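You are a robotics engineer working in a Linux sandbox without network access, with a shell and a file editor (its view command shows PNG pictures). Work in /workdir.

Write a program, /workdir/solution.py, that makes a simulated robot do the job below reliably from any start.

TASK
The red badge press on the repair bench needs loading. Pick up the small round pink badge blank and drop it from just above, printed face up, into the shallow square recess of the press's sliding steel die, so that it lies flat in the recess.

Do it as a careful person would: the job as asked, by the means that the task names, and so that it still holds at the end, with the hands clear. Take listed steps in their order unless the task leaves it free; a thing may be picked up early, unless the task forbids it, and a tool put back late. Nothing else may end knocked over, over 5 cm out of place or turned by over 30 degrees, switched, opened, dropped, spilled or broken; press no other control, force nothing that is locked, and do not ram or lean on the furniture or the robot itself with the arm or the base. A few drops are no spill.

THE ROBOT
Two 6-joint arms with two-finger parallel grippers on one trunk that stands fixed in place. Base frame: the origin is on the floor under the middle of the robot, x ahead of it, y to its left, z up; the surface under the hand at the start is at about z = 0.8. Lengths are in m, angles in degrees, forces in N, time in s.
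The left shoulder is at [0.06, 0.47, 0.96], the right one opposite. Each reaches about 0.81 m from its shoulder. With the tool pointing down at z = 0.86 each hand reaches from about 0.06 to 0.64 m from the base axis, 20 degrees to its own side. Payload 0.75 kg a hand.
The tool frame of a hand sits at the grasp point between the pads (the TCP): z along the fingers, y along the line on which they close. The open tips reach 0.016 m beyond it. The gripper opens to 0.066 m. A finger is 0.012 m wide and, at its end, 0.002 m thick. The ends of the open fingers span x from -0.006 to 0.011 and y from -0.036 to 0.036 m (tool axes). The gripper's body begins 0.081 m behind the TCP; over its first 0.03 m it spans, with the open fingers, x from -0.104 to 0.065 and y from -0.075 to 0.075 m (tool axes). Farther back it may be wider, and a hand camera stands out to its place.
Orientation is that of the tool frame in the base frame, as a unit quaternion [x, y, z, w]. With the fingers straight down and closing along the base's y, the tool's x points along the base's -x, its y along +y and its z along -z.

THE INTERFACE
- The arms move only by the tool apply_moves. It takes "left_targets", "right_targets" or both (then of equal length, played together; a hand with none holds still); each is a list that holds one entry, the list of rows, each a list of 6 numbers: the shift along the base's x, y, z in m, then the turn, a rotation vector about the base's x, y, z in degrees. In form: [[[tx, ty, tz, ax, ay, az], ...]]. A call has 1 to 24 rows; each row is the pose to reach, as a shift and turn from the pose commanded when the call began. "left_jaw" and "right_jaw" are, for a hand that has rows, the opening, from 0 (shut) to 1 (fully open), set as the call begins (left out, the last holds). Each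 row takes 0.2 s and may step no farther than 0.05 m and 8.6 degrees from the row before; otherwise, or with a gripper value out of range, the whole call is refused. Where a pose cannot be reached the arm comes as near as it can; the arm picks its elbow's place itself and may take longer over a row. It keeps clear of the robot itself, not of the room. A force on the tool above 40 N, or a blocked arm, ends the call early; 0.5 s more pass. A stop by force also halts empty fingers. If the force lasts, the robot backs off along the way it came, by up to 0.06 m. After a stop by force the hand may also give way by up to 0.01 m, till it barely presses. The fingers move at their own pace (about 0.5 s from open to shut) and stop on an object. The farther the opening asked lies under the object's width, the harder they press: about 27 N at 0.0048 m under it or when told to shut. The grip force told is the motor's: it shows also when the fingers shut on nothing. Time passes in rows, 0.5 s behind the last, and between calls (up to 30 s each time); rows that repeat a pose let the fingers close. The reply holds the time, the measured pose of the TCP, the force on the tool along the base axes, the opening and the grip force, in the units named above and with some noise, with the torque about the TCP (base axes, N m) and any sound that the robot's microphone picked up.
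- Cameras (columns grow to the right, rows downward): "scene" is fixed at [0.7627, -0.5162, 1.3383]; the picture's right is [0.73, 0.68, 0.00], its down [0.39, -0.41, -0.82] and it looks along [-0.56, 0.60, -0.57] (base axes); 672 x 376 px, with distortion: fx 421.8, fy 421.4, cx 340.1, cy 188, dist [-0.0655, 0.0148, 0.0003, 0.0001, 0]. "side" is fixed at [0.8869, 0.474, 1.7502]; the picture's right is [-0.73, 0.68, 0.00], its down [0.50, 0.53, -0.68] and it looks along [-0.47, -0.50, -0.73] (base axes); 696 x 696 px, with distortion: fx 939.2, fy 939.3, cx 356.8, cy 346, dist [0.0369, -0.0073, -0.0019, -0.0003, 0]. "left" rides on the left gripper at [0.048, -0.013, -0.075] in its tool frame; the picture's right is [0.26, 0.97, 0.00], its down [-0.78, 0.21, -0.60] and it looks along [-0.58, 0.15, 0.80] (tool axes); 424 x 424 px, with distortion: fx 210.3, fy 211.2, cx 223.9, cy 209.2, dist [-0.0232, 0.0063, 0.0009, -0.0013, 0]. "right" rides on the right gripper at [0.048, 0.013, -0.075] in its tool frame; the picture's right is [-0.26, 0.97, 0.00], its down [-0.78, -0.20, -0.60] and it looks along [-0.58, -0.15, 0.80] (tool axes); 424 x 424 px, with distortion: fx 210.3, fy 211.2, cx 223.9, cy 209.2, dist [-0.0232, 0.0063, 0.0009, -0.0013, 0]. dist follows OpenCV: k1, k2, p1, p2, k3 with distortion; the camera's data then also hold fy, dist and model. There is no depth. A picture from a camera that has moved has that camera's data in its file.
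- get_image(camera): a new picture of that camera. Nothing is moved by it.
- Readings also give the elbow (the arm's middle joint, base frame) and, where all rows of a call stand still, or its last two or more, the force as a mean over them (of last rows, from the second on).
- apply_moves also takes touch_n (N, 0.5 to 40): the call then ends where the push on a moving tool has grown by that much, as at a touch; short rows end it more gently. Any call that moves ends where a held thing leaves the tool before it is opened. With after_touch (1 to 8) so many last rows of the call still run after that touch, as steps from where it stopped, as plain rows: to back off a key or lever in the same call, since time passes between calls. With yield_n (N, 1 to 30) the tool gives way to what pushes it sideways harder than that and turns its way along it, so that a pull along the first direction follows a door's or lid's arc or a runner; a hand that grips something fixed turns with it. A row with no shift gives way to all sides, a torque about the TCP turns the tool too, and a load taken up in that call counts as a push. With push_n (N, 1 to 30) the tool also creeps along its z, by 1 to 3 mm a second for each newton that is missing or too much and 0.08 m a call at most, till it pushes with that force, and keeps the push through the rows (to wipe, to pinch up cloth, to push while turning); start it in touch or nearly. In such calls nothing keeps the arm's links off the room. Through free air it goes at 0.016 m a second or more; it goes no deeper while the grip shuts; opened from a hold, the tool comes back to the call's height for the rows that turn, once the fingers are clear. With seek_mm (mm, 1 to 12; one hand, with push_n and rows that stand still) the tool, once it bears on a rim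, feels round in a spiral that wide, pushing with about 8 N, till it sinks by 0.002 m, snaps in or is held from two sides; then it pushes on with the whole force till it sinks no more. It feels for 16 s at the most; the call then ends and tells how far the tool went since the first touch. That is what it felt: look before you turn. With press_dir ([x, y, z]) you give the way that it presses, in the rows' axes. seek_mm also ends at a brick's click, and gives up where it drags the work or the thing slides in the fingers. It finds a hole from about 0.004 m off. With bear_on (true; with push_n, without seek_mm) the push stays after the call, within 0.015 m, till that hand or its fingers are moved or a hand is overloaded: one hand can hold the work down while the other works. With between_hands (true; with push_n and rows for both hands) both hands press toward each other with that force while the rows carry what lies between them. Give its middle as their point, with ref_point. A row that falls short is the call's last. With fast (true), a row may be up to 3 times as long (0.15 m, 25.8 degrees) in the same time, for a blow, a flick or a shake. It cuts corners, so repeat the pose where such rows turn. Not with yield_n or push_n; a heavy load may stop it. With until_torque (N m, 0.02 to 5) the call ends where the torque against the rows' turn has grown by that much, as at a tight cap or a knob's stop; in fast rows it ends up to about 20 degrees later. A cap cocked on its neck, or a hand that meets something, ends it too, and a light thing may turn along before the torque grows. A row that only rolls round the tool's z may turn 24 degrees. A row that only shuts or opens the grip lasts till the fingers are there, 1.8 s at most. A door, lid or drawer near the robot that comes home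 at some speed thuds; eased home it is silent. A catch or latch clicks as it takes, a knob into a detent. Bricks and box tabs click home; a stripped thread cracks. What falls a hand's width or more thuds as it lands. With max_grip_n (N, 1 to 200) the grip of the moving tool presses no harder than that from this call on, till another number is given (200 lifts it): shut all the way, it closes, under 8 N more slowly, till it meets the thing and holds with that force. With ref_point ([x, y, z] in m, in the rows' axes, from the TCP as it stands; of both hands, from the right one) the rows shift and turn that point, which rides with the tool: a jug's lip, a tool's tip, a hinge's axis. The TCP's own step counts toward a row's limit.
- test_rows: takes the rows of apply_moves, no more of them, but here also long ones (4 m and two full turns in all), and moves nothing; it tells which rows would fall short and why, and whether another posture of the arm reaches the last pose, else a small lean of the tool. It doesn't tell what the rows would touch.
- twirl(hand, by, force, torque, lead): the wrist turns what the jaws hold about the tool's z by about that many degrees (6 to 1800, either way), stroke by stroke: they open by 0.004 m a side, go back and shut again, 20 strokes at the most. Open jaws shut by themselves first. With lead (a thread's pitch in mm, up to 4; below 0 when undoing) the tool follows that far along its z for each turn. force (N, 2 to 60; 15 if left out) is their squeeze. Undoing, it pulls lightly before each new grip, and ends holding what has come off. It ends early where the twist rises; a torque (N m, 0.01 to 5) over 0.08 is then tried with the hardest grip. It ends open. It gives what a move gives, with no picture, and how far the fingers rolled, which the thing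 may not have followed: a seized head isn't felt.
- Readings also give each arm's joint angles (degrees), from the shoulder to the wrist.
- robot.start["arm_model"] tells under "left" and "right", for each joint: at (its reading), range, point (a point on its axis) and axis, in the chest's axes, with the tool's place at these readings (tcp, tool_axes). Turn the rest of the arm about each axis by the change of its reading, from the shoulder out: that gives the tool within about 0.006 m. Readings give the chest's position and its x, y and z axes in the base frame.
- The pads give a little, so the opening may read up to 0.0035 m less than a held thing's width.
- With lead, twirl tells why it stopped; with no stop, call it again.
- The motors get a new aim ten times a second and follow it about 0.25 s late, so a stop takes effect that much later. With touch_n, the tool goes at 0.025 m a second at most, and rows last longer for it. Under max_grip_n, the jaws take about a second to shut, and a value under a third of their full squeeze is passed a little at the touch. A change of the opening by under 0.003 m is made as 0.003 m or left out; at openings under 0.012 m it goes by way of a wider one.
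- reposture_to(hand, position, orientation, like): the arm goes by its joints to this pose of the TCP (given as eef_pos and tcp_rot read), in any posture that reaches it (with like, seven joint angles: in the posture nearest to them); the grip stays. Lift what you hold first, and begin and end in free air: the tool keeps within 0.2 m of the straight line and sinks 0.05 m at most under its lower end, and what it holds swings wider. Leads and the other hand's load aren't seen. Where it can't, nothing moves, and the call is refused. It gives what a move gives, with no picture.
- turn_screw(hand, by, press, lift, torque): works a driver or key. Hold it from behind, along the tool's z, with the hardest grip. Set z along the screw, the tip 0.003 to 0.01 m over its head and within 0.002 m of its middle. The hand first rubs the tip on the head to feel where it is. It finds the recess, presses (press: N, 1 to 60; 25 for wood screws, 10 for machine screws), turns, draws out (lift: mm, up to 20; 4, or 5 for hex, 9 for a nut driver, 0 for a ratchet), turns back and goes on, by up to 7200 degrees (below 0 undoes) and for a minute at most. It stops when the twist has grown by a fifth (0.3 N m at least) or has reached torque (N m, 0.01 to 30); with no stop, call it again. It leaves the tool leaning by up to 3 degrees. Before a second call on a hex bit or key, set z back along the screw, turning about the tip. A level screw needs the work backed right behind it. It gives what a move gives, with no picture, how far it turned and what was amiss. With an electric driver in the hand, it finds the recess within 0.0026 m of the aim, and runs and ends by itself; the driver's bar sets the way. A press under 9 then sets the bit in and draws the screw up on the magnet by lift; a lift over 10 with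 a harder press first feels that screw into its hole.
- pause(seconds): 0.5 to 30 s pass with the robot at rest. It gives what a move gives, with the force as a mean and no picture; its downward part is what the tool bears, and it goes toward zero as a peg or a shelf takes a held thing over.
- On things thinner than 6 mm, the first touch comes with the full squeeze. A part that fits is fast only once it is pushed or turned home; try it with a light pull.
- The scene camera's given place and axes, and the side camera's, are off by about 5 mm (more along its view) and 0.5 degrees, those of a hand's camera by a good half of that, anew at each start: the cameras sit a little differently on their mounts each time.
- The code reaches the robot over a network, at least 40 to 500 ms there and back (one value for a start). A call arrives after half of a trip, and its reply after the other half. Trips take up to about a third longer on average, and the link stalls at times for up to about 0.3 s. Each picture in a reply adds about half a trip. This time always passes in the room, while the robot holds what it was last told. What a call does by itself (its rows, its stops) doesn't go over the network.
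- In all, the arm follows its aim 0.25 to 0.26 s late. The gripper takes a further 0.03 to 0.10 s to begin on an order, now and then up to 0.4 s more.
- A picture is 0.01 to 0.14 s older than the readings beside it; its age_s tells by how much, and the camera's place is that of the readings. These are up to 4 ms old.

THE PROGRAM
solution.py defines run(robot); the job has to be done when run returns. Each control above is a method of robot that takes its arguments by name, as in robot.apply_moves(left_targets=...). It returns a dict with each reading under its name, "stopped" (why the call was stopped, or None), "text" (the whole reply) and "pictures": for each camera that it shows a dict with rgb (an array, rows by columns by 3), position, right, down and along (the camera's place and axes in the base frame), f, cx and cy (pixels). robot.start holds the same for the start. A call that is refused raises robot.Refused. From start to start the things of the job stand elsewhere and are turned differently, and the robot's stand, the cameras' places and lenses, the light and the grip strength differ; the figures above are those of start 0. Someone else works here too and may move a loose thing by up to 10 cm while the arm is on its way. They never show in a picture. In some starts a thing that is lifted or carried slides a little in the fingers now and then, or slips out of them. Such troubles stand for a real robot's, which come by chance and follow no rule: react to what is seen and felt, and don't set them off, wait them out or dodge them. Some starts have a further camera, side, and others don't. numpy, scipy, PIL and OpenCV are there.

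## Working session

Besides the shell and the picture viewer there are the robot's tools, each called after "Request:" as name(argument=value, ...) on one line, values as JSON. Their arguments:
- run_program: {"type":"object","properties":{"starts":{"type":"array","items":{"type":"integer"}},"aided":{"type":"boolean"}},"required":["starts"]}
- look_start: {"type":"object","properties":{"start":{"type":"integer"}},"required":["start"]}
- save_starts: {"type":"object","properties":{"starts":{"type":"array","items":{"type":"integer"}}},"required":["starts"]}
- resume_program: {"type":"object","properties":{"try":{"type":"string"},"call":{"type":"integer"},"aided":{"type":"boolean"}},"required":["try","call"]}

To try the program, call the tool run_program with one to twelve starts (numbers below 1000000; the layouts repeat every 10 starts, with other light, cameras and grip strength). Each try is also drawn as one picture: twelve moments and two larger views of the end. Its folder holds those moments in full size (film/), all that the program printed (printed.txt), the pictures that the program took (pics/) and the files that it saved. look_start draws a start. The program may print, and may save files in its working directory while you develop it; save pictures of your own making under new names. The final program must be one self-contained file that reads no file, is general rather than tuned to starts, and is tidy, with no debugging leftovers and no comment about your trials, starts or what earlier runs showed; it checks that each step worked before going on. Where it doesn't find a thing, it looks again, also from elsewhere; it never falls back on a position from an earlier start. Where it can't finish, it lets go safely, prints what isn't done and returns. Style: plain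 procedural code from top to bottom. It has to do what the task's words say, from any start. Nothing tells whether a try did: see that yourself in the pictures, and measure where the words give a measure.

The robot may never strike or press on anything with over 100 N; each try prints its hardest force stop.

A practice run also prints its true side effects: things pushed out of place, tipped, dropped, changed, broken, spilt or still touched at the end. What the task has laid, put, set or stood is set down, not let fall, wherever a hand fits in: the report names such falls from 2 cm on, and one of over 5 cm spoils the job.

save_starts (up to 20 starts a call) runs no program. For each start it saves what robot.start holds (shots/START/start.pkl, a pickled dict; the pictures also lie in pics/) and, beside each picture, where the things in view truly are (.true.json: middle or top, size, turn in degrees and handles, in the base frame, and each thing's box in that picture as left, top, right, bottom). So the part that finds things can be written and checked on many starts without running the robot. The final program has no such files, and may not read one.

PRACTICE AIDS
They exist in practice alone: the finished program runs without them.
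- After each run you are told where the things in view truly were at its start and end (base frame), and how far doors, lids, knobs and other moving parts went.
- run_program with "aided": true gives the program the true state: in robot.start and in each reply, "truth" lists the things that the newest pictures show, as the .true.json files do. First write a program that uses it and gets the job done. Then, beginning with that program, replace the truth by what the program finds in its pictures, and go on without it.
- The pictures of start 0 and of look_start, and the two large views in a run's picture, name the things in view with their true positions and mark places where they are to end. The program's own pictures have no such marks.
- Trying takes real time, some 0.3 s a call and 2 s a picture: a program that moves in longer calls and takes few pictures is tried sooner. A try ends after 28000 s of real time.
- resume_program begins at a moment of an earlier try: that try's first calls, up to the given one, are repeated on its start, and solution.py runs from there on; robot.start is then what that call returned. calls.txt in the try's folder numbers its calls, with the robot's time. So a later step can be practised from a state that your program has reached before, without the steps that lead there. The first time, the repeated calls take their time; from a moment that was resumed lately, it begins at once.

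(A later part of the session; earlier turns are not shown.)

View /workdir/m_a.png

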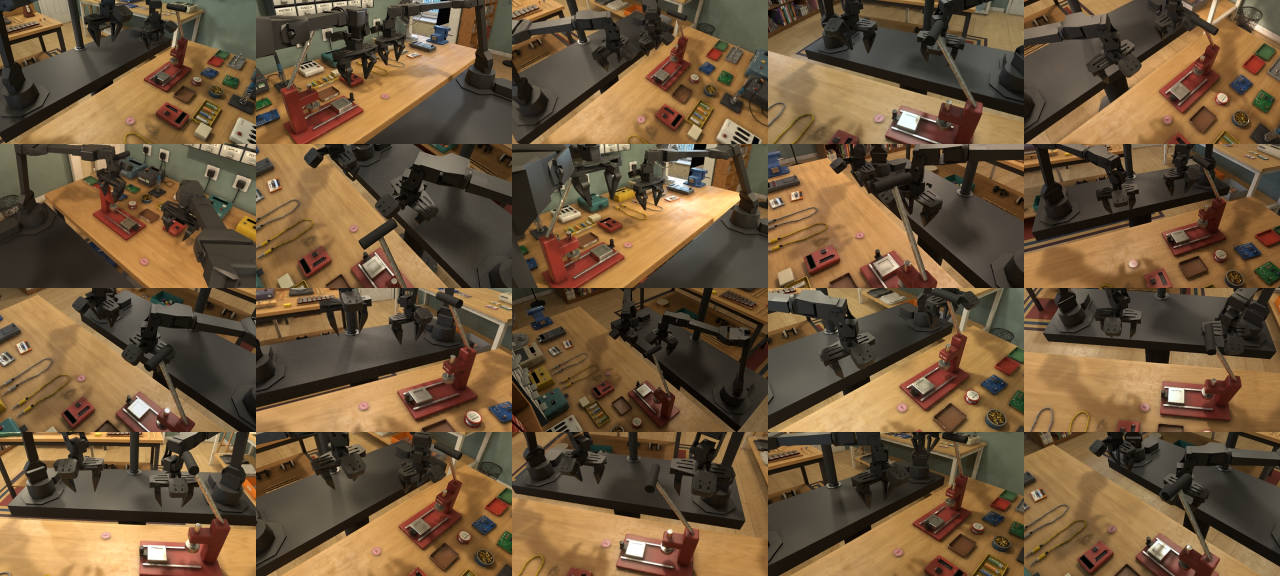

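```bash
cd /workdir && cat build.py && cat src/a_head.py src/b_vision.py
```

```text
import sys
parts=[open('/workdir/src/'+n).read() for n in ('a_head.py','b_vision.py','c_arms.py','d_job.py')]
s='\n\n\n'.join(p.strip('\n') for p in parts)+'\n'
if 'final' in sys.argv: s=''.join(l for l in s.splitlines(True) if not l.rstrip().endswith('# dev'))
else:
    s+=open('/workdir/src/z_dev.py').read()
    for a in sys.argv[1:]: s+='\n\n'+open(a).read()
open('/workdir/solution.py','w').write(s)
compile(s,'solution.py','exec'); print(len(s.splitlines()),'lines')
"""Drop the pink badge blank, printed face up, into the recess of the press's die.

The left hand loads the die.  A blank beyond its reach is first brought over by
the right hand.  The arms' readings are too coarse for the fit, so each grip and
the drop are steered by the hand's camera, which sees fingers, blank and die in
one picture.  Poses are 4 x 4 matrices in the base frame as that hand reads it.
"""
import cv2
import numpy as np
from scipy.ndimage import gaussian_filter1d
from scipy.spatial.transform import Rotation

BENCH_Z = 0.8

# The blank.  Its frame is in the middle of the printed face, z out of that face.
BLANK_RADIUS = 0.0193
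BLANK_THICKNESS = 0.004
RING_RADIUS = 0.01574

# The press.  Its frame is in the middle of the die's top, y toward the ram, z up.
DIE_HEIGHT = 0.04
DIE_HALF = 0.0334
RECESS_HALF = 0.0206
RECESS_DEPTH = 0.003
PLATE_Z = -0.0227
RAIL_Z = -0.0157
PRESS_BOXES = np.array([
    [[-0.075, -0.06, -DIE_HEIGHT], [0.075, 0.22, PLATE_Z]],             # base plate
    [[-0.044, -0.05, PLATE_Z], [-0.036, 0.15, RAIL_Z]],                 # near rail
    [[0.036, -0.05, PLATE_Z], [0.044, 0.15, RAIL_Z]],                   # far rail
    [[-DIE_HALF, -DIE_HALF, PLATE_Z], [DIE_HALF, DIE_HALF, 0.0]],       # die
    [[-0.013, -0.066, PLATE_Z], [0.013, -DIE_HALF, -0.004]],            # its tab
    [[-0.009, -0.064, PLATE_Z], [0.009, -0.046, 0.024]],                # its knob
    [[-0.025, 0.09, 0.02], [0.025, 0.16, 0.15]],                        # ram
    [[-0.025, 0.155, PLATE_Z], [0.025, 0.215, 0.155]],                  # column
    [[-0.01, 0.11, 0.15], [0.01, 0.19, 0.24]],                          # lever, foot
    [[-0.01, 0.05, 0.24], [0.01, 0.135, 0.33]],                         # lever, top
    [[-0.06, 0.035, 0.325], [0.06, 0.065, 0.355]]])                     # its handle

# The fingers, in the tool frame.  A tip is an edge along x.
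TIP_Z = 0.016
TIP_NEAR_X = 0.0086
TIP_FAR_X = -0.0009
FULL_OPENING = 0.066

# The arms.  Joint angles and the slack that friction gives them are in degrees.
MOVING_JOINTS = (0, 1, 3, 4, 5, 6)
JOINT_SLACK = np.array([0.17, 1.2, 0.3, 0.15, 0.2, 0.15])
FINE_SLACK = np.array([0.1, 0, 0.17, 0, 0.11, 0])
SHOULDER_SWAY = np.array([0, 0.3, 0, 0, 0, 0])
WRIST_BEHIND_TCP = 0.2
WRIST_REACH = 0.592

# The moves.  Empty hands travel above the die's knob and below the lever's handle.
TRAVEL_Z = 0.9
LANE_X = -0.105
HOVER_HEIGHT = 0.04
CARRY_HEIGHT = 0.02
ENTRY_GAP = 0.011
DROP_GAP = 0.003
PICK_OPENING = 0.056

UP = np.array([0.0, 0.0, 1.0])


class Unfinished(Exception):
    """The job cannot go on; the message tells why."""


class Setback(Exception):
    """A step went wrong and may be tried anew; the message tells what happened."""


# ---------------------------------------------------------------- geometry

def frame(position=(0, 0, 0), axes=np.eye(3)):
    pose = np.eye(4)
    pose[:3, :3], pose[:3, 3] = axes, position
    return pose


def turn(degrees):
    """Rotation matrix of a rotation vector in degrees."""
    return Rotation.from_rotvec(degrees, degrees=True).as_matrix()


def turn_between(start, end):
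    """Rotation vector in degrees, base axes, that takes one pose's axes to the other's."""
    return Rotation.from_matrix(end[:3, :3] @ start[:3, :3].T).as_rotvec(degrees=True)


def from_frame(pose, points):
    return np.asarray(points) @ pose[:3, :3].T + pose[:3, 3]


def into_frame(pose, points):
    return (np.asarray(points) - pose[:3, 3]) @ pose[:3, :3]


def level_axes(normal):
    """The base's axes, tipped so that z lies along the normal."""
    return Rotation.align_vectors([normal], [UP])[0].as_matrix()


def squared_up(rows):
    """The rotation matrix whose columns are nearest to these three axes."""
    return Rotation.from_matrix(np.transpose(rows)).as_matrix()


def heading_of(pose):
    return np.degrees(np.arctan2(pose[1, 0], pose[0, 0]))


def upright(pose):
    return frame(pose[:3, 3], turn([0, 0, heading_of(pose)]))


def at_height(pose, z):
    return frame([*pose[:2, 3], z], pose[:3, :3])


def through(poses, stride, degrees):
    """Steps from the first pose through the others, none longer than the stride or the degrees."""
    steps = []
    for start, end in zip(poses, poses[1:]):
        shift, rotation = end[:3, 3] - start[:3, 3], turn_between(start, end)
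        count = 1 + int(max(np.linalg.norm(shift) / stride, np.linalg.norm(rotation) / degrees))
        steps += [frame(start[:3, 3] + part * shift, turn(part * rotation) @ start[:3, :3])
                  for part in np.arange(1, count + 1) / count]
    return steps


def angle_between(a, b):
    return np.degrees(np.arctan2(np.linalg.norm(np.cross(a, b)), np.dot(a, b)))


def tool_axes(heading, lean=0.0):
    """Fingers down, their tips leaning out toward the heading (degrees from x)."""
    return turn([0, 0, heading]) @ turn([0, -lean, 0]) @ np.diag([-1.0, 1.0, -1.0])


def circle(radius, count, z=0.0):
    angles = np.arange(count) * 2 * np.pi / count
    return np.c_[radius * np.cos(angles), radius * np.sin(angles), np.full(count, z)]


def lattice(xs, ys, zs):
    return np.stack(np.meshgrid(xs, ys, zs, indexing="ij"), -1).reshape(-1, 3)


# ---------------------------------------------------------------- pictures

def make_view(picture):
    """A picture with its camera's pose and lens, its rosiness and what hides the scene in it."""
    rgb = picture["rgb"].astype(np.float32)
    logs = np.log(cv2.GaussianBlur(rgb, (0, 0), 0.8) + 4)
    return {
        "rgb": rgb,
        # About 0 for wood and steel, 0.3 for the blank and 0.8 for the press's paint.
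        "rosy": (logs[..., 0] - 1.6 * logs[..., 1] + 0.6 * logs[..., 2]) * (logs[..., 0] > np.log(45)),
        "hidden": np.zeros(rgb.shape[:2], np.uint8),
        "pose": frame(picture["position"], squared_up([picture["right"], picture["down"], picture["along"]])),
        "lens": np.array([[picture["f"], 0, picture["cx"]],
                          [0, picture.get("fy", picture["f"]), picture["cy"]], [0, 0, 1]]),
        "dist": np.array(picture.get("dist", np.zeros(5)), float)}


def to_pixels(view, points):
    """Where points show in the picture; far off it if they are behind or beside the camera."""
    q = into_frame(view["pose"], points)
    depth = np.maximum(q[..., 2], 1e-3)
    x, y = np.clip(q[..., 0] / depth, -1.8, 1.8), np.clip(q[..., 1] / depth, -1.8, 1.8)
    k1, k2, p1, p2, k3 = view["dist"]
    r2 = x * x + y * y
    gain = 1 + r2 * (k1 + r2 * (k2 + r2 * k3))
    bent = np.stack([x * gain + 2 * p1 * x * y + p2 * (r2 + 2 * x * x),
                     y * gain + p1 * (r2 + 2 * y * y) + 2 * p2 * x * y], -1)
    return bent * np.diag(view["lens"])[:2] + view["lens"][:2, 2]


def to_plane(view, pixels, z):
    """Where the rays through these pixels meet the level plane at height z."""
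    flat = cv2.undistortPoints(np.asarray(pixels, float).reshape(-1, 1, 2), view["lens"], view["dist"])
    rays = np.c_[flat.reshape(-1, 2), np.ones(len(flat))] @ view["pose"][:3, :3].T
    eye = view["pose"][:3, 3]
    return eye + rays * (z - eye[2]) / np.minimum(rays[:, 2:], -1e-3)


def values_at(image, pixels, outside):
    u, v = np.rint(pixels[..., 0]).astype(int), np.rint(pixels[..., 1]).astype(int)
    height, width = image.shape[:2]
    inside = (u >= 0) & (u < width) & (v >= 0) & (v < height)
    return np.where(inside, image[v * inside, u * inside], outside)


def hide(view, polygon):
    corners = [np.rint(polygon).astype(np.int32)]
    cv2.fillPoly(view["hidden"], corners, 1)
    cv2.polylines(view["hidden"], corners, True, 1, 7)


def find_edges(view, points, tangents, mixes, span, dark_line):
    """Look for an edge within span pixels across each point of an outline.

    An edge is a rise in the point's mix of R, G and B toward the right of the
    tangent, or a dark line.  Gives the places found, the directions searched
    and each edge's strength, which is 0 where none was seen.
    """
    centres = to_pixels(view, points)
    along = to_pixels(view, points + 1e-4 * tangents) - centres
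    along /= np.linalg.norm(along, axis=1, keepdims=True) + 1e-12
    across = np.c_[-along[:, 1], along[:, 0]]
    steps, beside = np.arange(-span - 3, span + 3.01, 0.25), np.arange(-2.0, 2.1)
    grid = (centres[:, None, None] + steps[:, None, None] * across[:, None, None]
            + beside[:, None] * along[:, None, None]).reshape(len(points), -1, 2)
    colours = cv2.remap(view["rgb"], grid.astype(np.float32), None, cv2.INTER_CUBIC)
    profile = np.einsum("nsbc,nc->ns", colours.reshape(len(points), -1, len(beside), 3), mixes) / len(beside)
    order = 2 if dark_line else 1
    response = gaussian_filter1d(profile, 3.6, axis=1, order=order, mode="nearest") * 4 ** order
    before, peak, after = response[:, :-2], response[:, 1:-1], response[:, 2:]
    is_peak = (peak >= before) & (peak > after) & (abs(steps[1:-1]) <= span)
    strength = np.maximum(peak, 0) * is_peak
    best = np.arange(len(points)), np.argmax(strength * np.exp(-0.5 * (steps[1:-1] / span) ** 2), axis=1)
    bend = np.minimum(before[best] - 2 * peak[best] + after[best], -1e-9)
    offsets = steps[1:-1][best[1]] + 0.125 * np.clip((before[best] - after[best]) / bend, -1, 1)
    found = centres + offsets[:, None] * across
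    return found, across, strength[best] * (values_at(view["hidden"], found, 1) == 0)


def fit_outline(view, outline, start, spread, spans, faintest, dark_line=False):
    """Move a thing from its start pose until its outline lies on the picture's edges.

    outline(eye) gives points, tangents and colour mixes in the thing's frame.
    spread is the doubt in the start: shifts in m, then turns in degrees.
    Gives the pose, and for each point whether it was in sight and by how many pixels it misses.
    """
    def posed(change):
        change = change * spread
        return start @ frame(change[:3], turn(change[3:]))

    change = np.zeros(6)
    for span in spans:
        pose = posed(change)
        points, tangents, mixes = outline(into_frame(pose, view["pose"][:3, 3]))
        found, across, strength = find_edges(view, from_frame(pose, points), tangents @ pose[:3, :3].T,
                                             mixes, span, dark_line)
        seen = strength > faintest
        noise = max(0.3, span / 6)

        def misses(trial):
            return ((to_pixels(view, from_frame(posed(trial), points)) - found) * across).sum(1)

        slopes = np.array([misses(change + 0.01 * step) - misses(change) for step in np.eye(6)]).T / 0.01
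        for widening in (3, 2, 1, 1, 1, 1):
            miss = misses(change)
            weights = seen / ((widening * noise) ** 2 + miss ** 2)
            change = change - np.linalg.solve(slopes.T * weights @ slopes + np.eye(6),
                                              slopes.T * weights @ miss + change)
    pose = posed(change)
    in_sight = values_at(view["hidden"], to_pixels(view, from_frame(pose, points)), 1) == 0
    return pose, in_sight, np.where(seen, abs(misses(change)), np.inf)


# ---------------------------------------------------------------- the fingers

def finger_edges(side, opening, rise):
    """Points on a finger's near outer edge and on its far inner edge, so far above the tip."""
    rise = np.asarray(rise, float)
    near = np.c_[TIP_NEAR_X + 0.208 * rise, side * (opening / 2 + 0.0026 + 0.407 * rise), TIP_Z - rise]
    far = np.c_[TIP_FAR_X - 0.354 * rise, side * (opening / 2 + 0.095 * rise), TIP_Z - rise]
    return near, far


def finger_outline(opening):
    points, tangents = [], []
    for side in (-1, 1):
        near, far = finger_edges(side, opening, np.arange(0.003, 0.028, 0.002))
        tip = lattice(np.linspace(TIP_FAR_X, TIP_NEAR_X, 7)[2:5], side * opening / 2, TIP_Z)
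        for edge in (near[::-1], tip[::-1], far):
            points.append(edge)
            tangents.append(np.tile(side * (edge[-1] - edge[0]), (len(edge), 1)))
    points = np.vstack(points)
    return points, np.vstack(tangents), np.tile([1.0, 0, 0], (len(points), 1))


def hide_fingers(view, tool, opening):
    for side in (-1, 1):
        near, far = (to_pixels(view, from_frame(tool, edge)) for edge in finger_edges(side, opening, [0, 0.03]))
        inner = to_pixels(view, from_frame(tool, [TIP_NEAR_X, side * opening / 2, TIP_Z]))
        hide(view, [near[0] + 20 * (near[1] - near[0]), near[0], inner, far[0], far[0] + 20 * (far[1] - far[0])])


# ---------------------------------------------------------------- the blank

def spot_blanks(view):
    """Pink patches that could be the blank, likeliest first, as (doubt, level pose of the face)."""
    pink = ((view["rosy"] > 0.14) & (view["rosy"] < 0.58) & (view["hidden"] == 0)).astype(np.uint8)
    pink = cv2.morphologyEx(pink, cv2.MORPH_OPEN, np.ones((3, 3)))
    pink = cv2.morphologyEx(pink, cv2.MORPH_CLOSE, np.ones((3, 3)))
    pink = cv2.morphologyEx(pink, cv2.MORPH_OPEN, cv2.getStructuringElement(cv2.MORPH_ELLIPSE, (7, 7)))
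    eye, face_z = view["pose"][:3, 3], BENCH_Z + BLANK_THICKNESS
    spots = []
    for contour in cv2.findContours(pink, cv2.RETR_EXTERNAL, cv2.CHAIN_APPROX_NONE)[0]:
        rim = to_plane(view, contour, face_z)[:, :2].astype(np.float32) * 1000
        centre, radius = cv2.minEnclosingCircle(rim)
        fill = cv2.contourArea(rim) / (np.pi * radius ** 2 + 1e-9)
        centre, size = np.r_[np.array(centre) / 1000, face_z], radius / 1000 / BLANK_RADIUS
        if not (0.6 < size < 1.9 and fill > 0.3 and 0.15 < centre[0] < 0.8 and abs(centre[1]) < 0.6):
            continue
        inside = np.zeros_like(pink)
        cv2.drawContours(inside, [contour], 0, 1, -1)
        red, green, blue = np.median(view["rgb"][inside > 0], axis=0) + 4
        doubt = 1 - fill + abs(np.log(size)) + 3 * max(0, np.log(green / blue) - 0.15) + (green < 55)
        if eye[2] - face_z < 0.17:
            centre = eye + (centre - eye) / size     # from close by, the size tells the distance
        spots.append((doubt, frame(centre)))
    return sorted(spots, key=lambda spot: spot[0])


def ring_outline(eye):
    points = circle(RING_RADIUS, 40)
    return points, np.cross(UP, points), np.tile([0.6, 0.3, 0.1], (len(points), 1))


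def fit_blank(view, start, tilt_doubt):
    """The blank's pose from its printed ring in a hand's picture, or None if it isn't near the start."""
    spread = np.array([0.006, 0.006, 0.008, tilt_doubt, tilt_doubt, 0])
    depth = max(into_frame(view["pose"], start[:3, 3])[2], 0.05)
    widest = np.clip(0.003 * view["lens"][0, 0] / depth, 2, 6)
    pose, in_sight, misses = fit_outline(view, ring_outline, start, spread,
                                         np.linspace(widest, 1.5, 6), 1.0, dark_line=True)
    if np.mean(misses < 0.35) < max(0.55, 0.88 * in_sight.mean()):
        return None
    face = to_pixels(view, from_frame(pose, circle(0.0135, len(in_sight))[in_sight]))
    red, green, blue = (np.median(values_at(view["rgb"][..., channel], face, 0)) + 4 for channel in range(3))
    if not (1.15 < red / green < 1.8 and green / blue < 1.3):
        return None
    return frame(pose[:3, 3], level_axes(pose[:3, 2]))


def see_blank(view, expected=None):
    """The blank's pose in a hand's picture: where it is expected, or else anywhere; or None."""
    starts = [] if expected is None else [(expected, 8.0)]
    for _, spot in spot_blanks(view)[:3]:
        starts.append((spot, 8.0))
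        starts += [(frame(spot[:3, 3] + shift), 8.0) for shift in circle(0.004, 6)]
        starts += [(spot @ frame(axes=turn(tilt)), 12.0) for tilt in circle(25.0, 6)]
    for start, tilt_doubt in starts:
        pose = fit_blank(view, start, tilt_doubt)
        if pose is not None:
            return fit_blank(view, pose, tilt_doubt)
    return None


def hide_blank(view, blank):
    rims = np.vstack([circle(BLANK_RADIUS, 24), circle(BLANK_RADIUS, 24, -BLANK_THICKNESS)])
    hide(view, cv2.convexHull(to_pixels(view, from_frame(blank, rims)).astype(np.float32))[:, 0])


# ---------------------------------------------------------------- the press

def spot_press(views, middle, half_range, step, headings):
    """The level pose that best puts red on the base plate and none on the die or round the plate."""
    long, short = np.linspace(-0.05, 0.2, 12), np.linspace(-0.06, 0.06, 6)
    plate = np.vstack([lattice([-0.066, -0.054, 0.066], long, PLATE_Z),
                       lattice([-0.02, 0, 0.02], [0.05, 0.07, 0.09], PLATE_Z)])
    die = lattice(np.linspace(-0.028, 0.028, 4), np.linspace(-0.028, 0.028, 4), 0)
    bench = np.vstack([lattice([-0.088, 0.088], long, -0.032), lattice(short, [-0.072, -0.085], -0.032)])
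    points = np.vstack([plate, die, bench])
    weights = np.concatenate([np.full(len(part), share / len(part))
                              for part, share in ((plate, 0.5), (die, -0.25), (bench, -0.25))])
    shifts = np.arange(-half_range, half_range + 1e-9, step)
    places = lattice(middle[0] + shifts, middle[1] + shifts, BENCH_Z + DIE_HEIGHT)
    scores = np.zeros((len(headings), len(places)))
    for view in views:
        redness = np.clip((view["rosy"] - 0.16) / 0.1, -1, 1) * (view["rosy"] != 0) * (view["hidden"] == 0)
        for row, heading in enumerate(headings):
            pixels = to_pixels(view, places[:, None] + points @ turn([0, 0, heading]).T)
            scores[row] += values_at(redness, pixels, 0) @ weights
    row, column = np.unravel_index(np.argmax(scores), scores.shape)
    return frame(places[column], turn([0, 0, headings[row]])), scores[row, column]


def press_outline(eye):
    """The press's straight edges as seen from the eye; the die's own edges come first."""
    green, steel, grey = [0, 1, 0], [1, -1, 0], [0.3, 0.5, 0.2]
    dark = [0, -1, 0]
    edges = [  # axis, side, place, top, foot, rounding, from, to, points, colour mix that rises outward
        (0, -1, -RECESS_HALF, 0, 0, 0, -0.017, 0.017, 12, grey),
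        (1, -1, -RECESS_HALF, 0, 0, 0, -0.018, 0.016, 14, grey),
        (1, 1, RECESS_HALF, 0, 0, 0, -0.018, 0.016, 14, grey),
        (1, 1, DIE_HALF, 0, PLATE_Z, 0.0016, -0.027, 0.02, 12, steel),
        (1, -1, -DIE_HALF, 0, PLATE_Z, 0.0016, -0.028, -0.016, 4, dark),
        (0, 1, DIE_HALF, 0, PLATE_Z, 0.0016, -0.025, 0.025, 8, steel),
        (0, -1, -0.0437, RAIL_Z, RAIL_Z, 0, -0.045, 0.13, 24, dark),
        (0, 1, -0.0364, RAIL_Z, RAIL_Z, 0, -0.045, 0.13, 24, dark),
        (0, 1, 0.0437, RAIL_Z, RAIL_Z, 0, 0.05, 0.1, 6, dark),
        (0, -1, -0.075, PLATE_Z, -DIE_HEIGHT, 0.006, -0.05, 0.14, 24, green),
        (0, 1, 0.075, PLATE_Z, -DIE_HEIGHT, 0.006, -0.05, 0.08, 16, green),
        (1, -1, -0.0599, PLATE_Z, -DIE_HEIGHT, 0.006, -0.066, -0.025, 7, green)]
    points, tangents, mixes = [], [], []
    for axis, side, place, top, foot, rounding, first, last, count, mix in edges:
        z = top - rounding if side * eye[axis] < side * place else foot + rounding
        sight = np.array([side * (eye[axis] - place) + rounding, eye[2] - z])
        sight /= np.linalg.norm(sight)
        edge = np.zeros((count, 3))
        edge[:, axis] = place + side * rounding * (sight[1] - 1)
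        edge[:, 1 - axis] = np.linspace(first, last, count)
        edge[:, 2] = z - rounding * sight[0]
        points.append(edge)
        tangents.append(np.tile(np.cross(UP, side * np.eye(3)[axis]), (count, 1)))
        mixes.append(np.tile(mix, (count, 1)))
    return np.vstack(points), np.vstack(tangents), np.vstack(mixes).astype(float)


def fit_press(view, start, spans=(5, 3, 2, 2)):
    """The press's pose from its edges in a hand's picture, or None if they don't fit."""
    spread = np.array([0.005, 0.005, 0.005, 3, 3, 3])
    pose, in_sight, misses = fit_outline(view, press_outline, start, spread, spans, 1.5)
    tangents = press_outline(UP)[1]
    for direction in (0, 1):
        these = abs(tangents[:, direction]) > 0.5
        if np.sum(misses[these] < 0.7) < max(8, 0.5 * in_sight[these].sum()):
            return None
    return pose


def see_press(view, expected):
    """The press's pose in a hand's picture, searched for round a rough guess; or None."""
    heading = turn_between(np.eye(4), expected)[2]
    rough = spot_press([view], expected[:3, 3], 0.039, 0.003, heading + np.arange(-12, 13, 3))[0]
    pose = fit_press(view, rough, (14, 10, 7, 5, 3, 2))
    return None if pose is None else fit_press(view, pose)
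```

```bash
cd /workdir && cat src/c_arms.py
```

```text
# ---------------------------------------------------------------- the arms

def forward(hand, angles):
    """The tool's pose at these joint angles, and its shift and turn for a degree of each joint."""
    model, chain, axes, points = hand["model"], hand["chest"], [], []
    for joint, angle in zip(MOVING_JOINTS, angles):
        axis, point = np.array(model["axis"][joint]), np.array(model["point"][joint])
        axes.append(chain[:3, :3] @ axis)
        points.append(from_frame(chain, point))
        rotation = turn(axis * (angle - model["at"][joint]))
        chain = chain @ frame(point - rotation @ point, rotation)
    tool = chain @ frame(model["tcp"], squared_up(model["tool_axes"]))
    return tool, np.vstack([np.radians(np.cross(axes, tool[:3, 3] - points)).T, np.transpose(axes)])


def inverse(hand, pose, angles):
    """The joint angles for a tool pose, found from angles near them."""
    for _ in range(40):
        tool, jacobian = forward(hand, angles)
        change = np.linalg.solve(jacobian, np.r_[pose[:3, 3] - tool[:3, 3], turn_between(tool, pose)])
        if abs(change).max() < 1e-3:
            return angles
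        angles = angles + change * min(1, 10 / abs(change).max())
    raise Setback(f"a pose is beyond the {hand['name']} arm's reach")


def take_readings(hand, reply):
    name = hand["name"]
    hand["pose"] = frame(reply[name + "_eef_pos"], Rotation.from_quat(reply[name + "_tcp_rot"]).as_matrix())
    hand["angles"] = inverse(hand, hand["pose"], np.take(reply[name + "_joint angles"], MOVING_JOINTS))
    hand["opening"] = reply[name + "_gripper_width"]


def place_camera(hand, view):
    """Correct where the camera sits on the hand, by the fingers' outline in its picture."""
    tool, in_sight, misses = fit_outline(view, lambda eye: finger_outline(hand["opening"]), hand["pose"],
                                         np.array([0.004, 0.004, 0.004, 0, 0, 0]), (16, 12, 8, 5, 3, 2, 2), 8)
    if np.mean(misses < 0.7) > 0.55:
        hand["mount"] = np.linalg.inv(tool) @ view["pose"]
        view["pose"] = hand["pose"] @ hand["mount"]


def make_hand(start, name):
    model = start["arm_model"][name]
    hand = {"name": name, "model": model, "sag": np.zeros(6), "slack": JOINT_SLACK, "held": None,
            "chest": frame(start["chest position"], squared_up(start["chest axes"]))}
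    hand["shoulder"] = from_frame(hand["chest"], model["point"][1])
    take_readings(hand, start)
    view = make_view(start["pictures"][name])
    hand["aim"], hand["mount"] = hand["pose"], np.linalg.inv(hand["pose"]) @ view["pose"]
    place_camera(hand, view)
    return hand


def look(robot, hand, at_fingers=False):
    view = make_view(robot.get_image(camera=hand["name"])["pictures"][hand["name"]])
    view["pose"] = hand["pose"] @ hand["mount"]
    if at_fingers:
        place_camera(hand, view)
    hide_fingers(view, hand["pose"], hand["opening"])
    dev_view(hand, view)  # dev
    return view


def send(robot, hand, aims, opening=None):
    """Give the arm these aims one after the other, and the fingers an opening."""
    poses = through([hand["aim"], *aims], 0.04, 7.0)
    for first in range(0, len(poses), 24):
        origin, batch = hand["aim"], poses[first:first + 24]
        rows = [np.r_[pose[:3, 3] - origin[:3, 3], turn_between(origin, pose)].tolist() for pose in batch]
        orders = {hand["name"] + "_targets": [rows]}
        if opening is not None and first == 0:
            orders[hand["name"] + "_jaw"] = min(1.0, opening / FULL_OPENING)
        reply = robot.apply_moves(**orders)
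        hand["aim"] = batch[-1]
        take_readings(hand, reply)
        if reply["stopped"]:
            hand["aim"] = forward(hand, hand["angles"] + hand["sag"])[0]
            raise Setback(f"the {hand['name']} arm stopped: {reply['stopped']}")


def follow(robot, hand, path, opening=None, touching=False):
    """Take the joints along a path, each aimed ahead by its slack, and learn from what it misses."""
    drives = np.clip(np.diff([hand["angles"], *path], axis=0) / 0.04, -1, 1)
    aims = list(path + hand["sag"] + hand["slack"] * drives)
    aims += [aims[-1], aims[-1], path[-1] + hand["sag"]]
    send(robot, hand, [forward(hand, aim)[0] for aim in aims], opening)
    miss = path[-1] - hand["angles"]
    dev('follow', hand['name'], len(path), 'at', hand['pose'][:3, 3] * 1e3, 'miss', (forward(hand, path[-1])[0] - hand['pose'])[:3, 3] * 1e3, 'q', miss, 'drv', drives[-1], 'sag', hand['sag'], 'slk', hand['slack'])  # dev
    if not touching:
        hand["sag"] = hand["sag"] + 0.65 * miss
        hand["slack"] = np.clip(hand["slack"] + 0.35 * miss * drives[-1], 0.5 * JOINT_SLACK, 1.8 * JOINT_SLACK)


def travel(robot, hand, waypoints, stride=0.02, opening=None, touching=False):
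    corners = [hand["pose"]]
    for pose in waypoints:
        if not np.allclose(pose, corners[-1], atol=1e-6) or len(waypoints) == 1:
            corners.append(pose)
    path = [hand["angles"]]
    for pose in through(corners, stride, 4.0):
        path.append(inverse(hand, pose, path[-1]))
    follow(robot, hand, np.array(path[1:]), opening, touching)


def steer(robot, hand, goal):
    """Move toward a goal near by; where that will do, without the shoulder, which sticks the most."""
    shift = goal[:3, 3] - hand["pose"][:3, 3]
    levers = forward(hand, hand["angles"])[1][:3]
    joints = [0, 2, 4] if abs(shift[2]) > 0.001 else [0, 4]     # waist, elbow and wrist pitch
    change = np.zeros(6)
    change[joints] = np.linalg.solve(levers[:len(joints), joints], shift[:len(joints)])
    askew = turn_between(forward(hand, hand["angles"] + change)[0], goal)
    if np.linalg.norm(shift) > 0.015 or np.linalg.norm(askew[:2]) > 2.5:
        travel(robot, hand, [goal], stride=0.008)
        return
    change *= abs(change) * np.linalg.norm(levers, axis=0) > 0.0002
    middle = hand["angles"] + hand["sag"] + 0.7 * change
    ahead = middle + FINE_SLACK * np.sign(change)
    # The shoulder's aim sways within its slack, so that the robot takes each aim as a new one.
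    aims = [ahead + SHOULDER_SWAY, ahead - SHOULDER_SWAY, ahead + SHOULDER_SWAY, middle, middle]
    send(robot, hand, [forward(hand, aim)[0] for aim in aims])
    hand["sag"] = middle - hand["angles"]


def rise(robot, hand, z):
    if hand["pose"][2, 3] < z - 0.005:
        travel(robot, hand, [at_height(hand["pose"], z)], stride=0.006)


def set_fingers(robot, hand, opening):
    send(robot, hand, [hand["aim"]] * 4, opening)


def within_reach(hand, pose):
    return np.linalg.norm(from_frame(pose, [0, 0, -WRIST_BEHIND_TCP]) - hand["shoulder"]) < WRIST_REACH


def clearance(poses, opening, press, floor_z=BENCH_Z):
    """How near the hand comes, in any of these poses, to parts of the press that stand above floor_z."""
    points = [lattice(np.linspace(-0.104, 0.065, 14), np.linspace(-0.075, 0.075, 13), [-0.081, -0.11, -0.14])]
    for side in (-1, 1):
        near, far = finger_edges(side, opening, np.arange(0, 0.097, 0.004))
        points += [near, far, np.c_[far[:, 0], near[:, 1:]], np.c_[near[:, 0], far[:, 1:]]]
    points = np.vstack(points)
    boxes = PRESS_BOXES[press[2, 3] + PRESS_BOXES[:, 1, 2] > floor_z]
    nearest = np.inf
    for pose in poses:
        local = into_frame(press, from_frame(pose, points))[:, None]
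        nearest = min(nearest, np.linalg.norm(local - np.clip(local, boxes[:, 0], boxes[:, 1]), axis=2).min())
    return nearest
```

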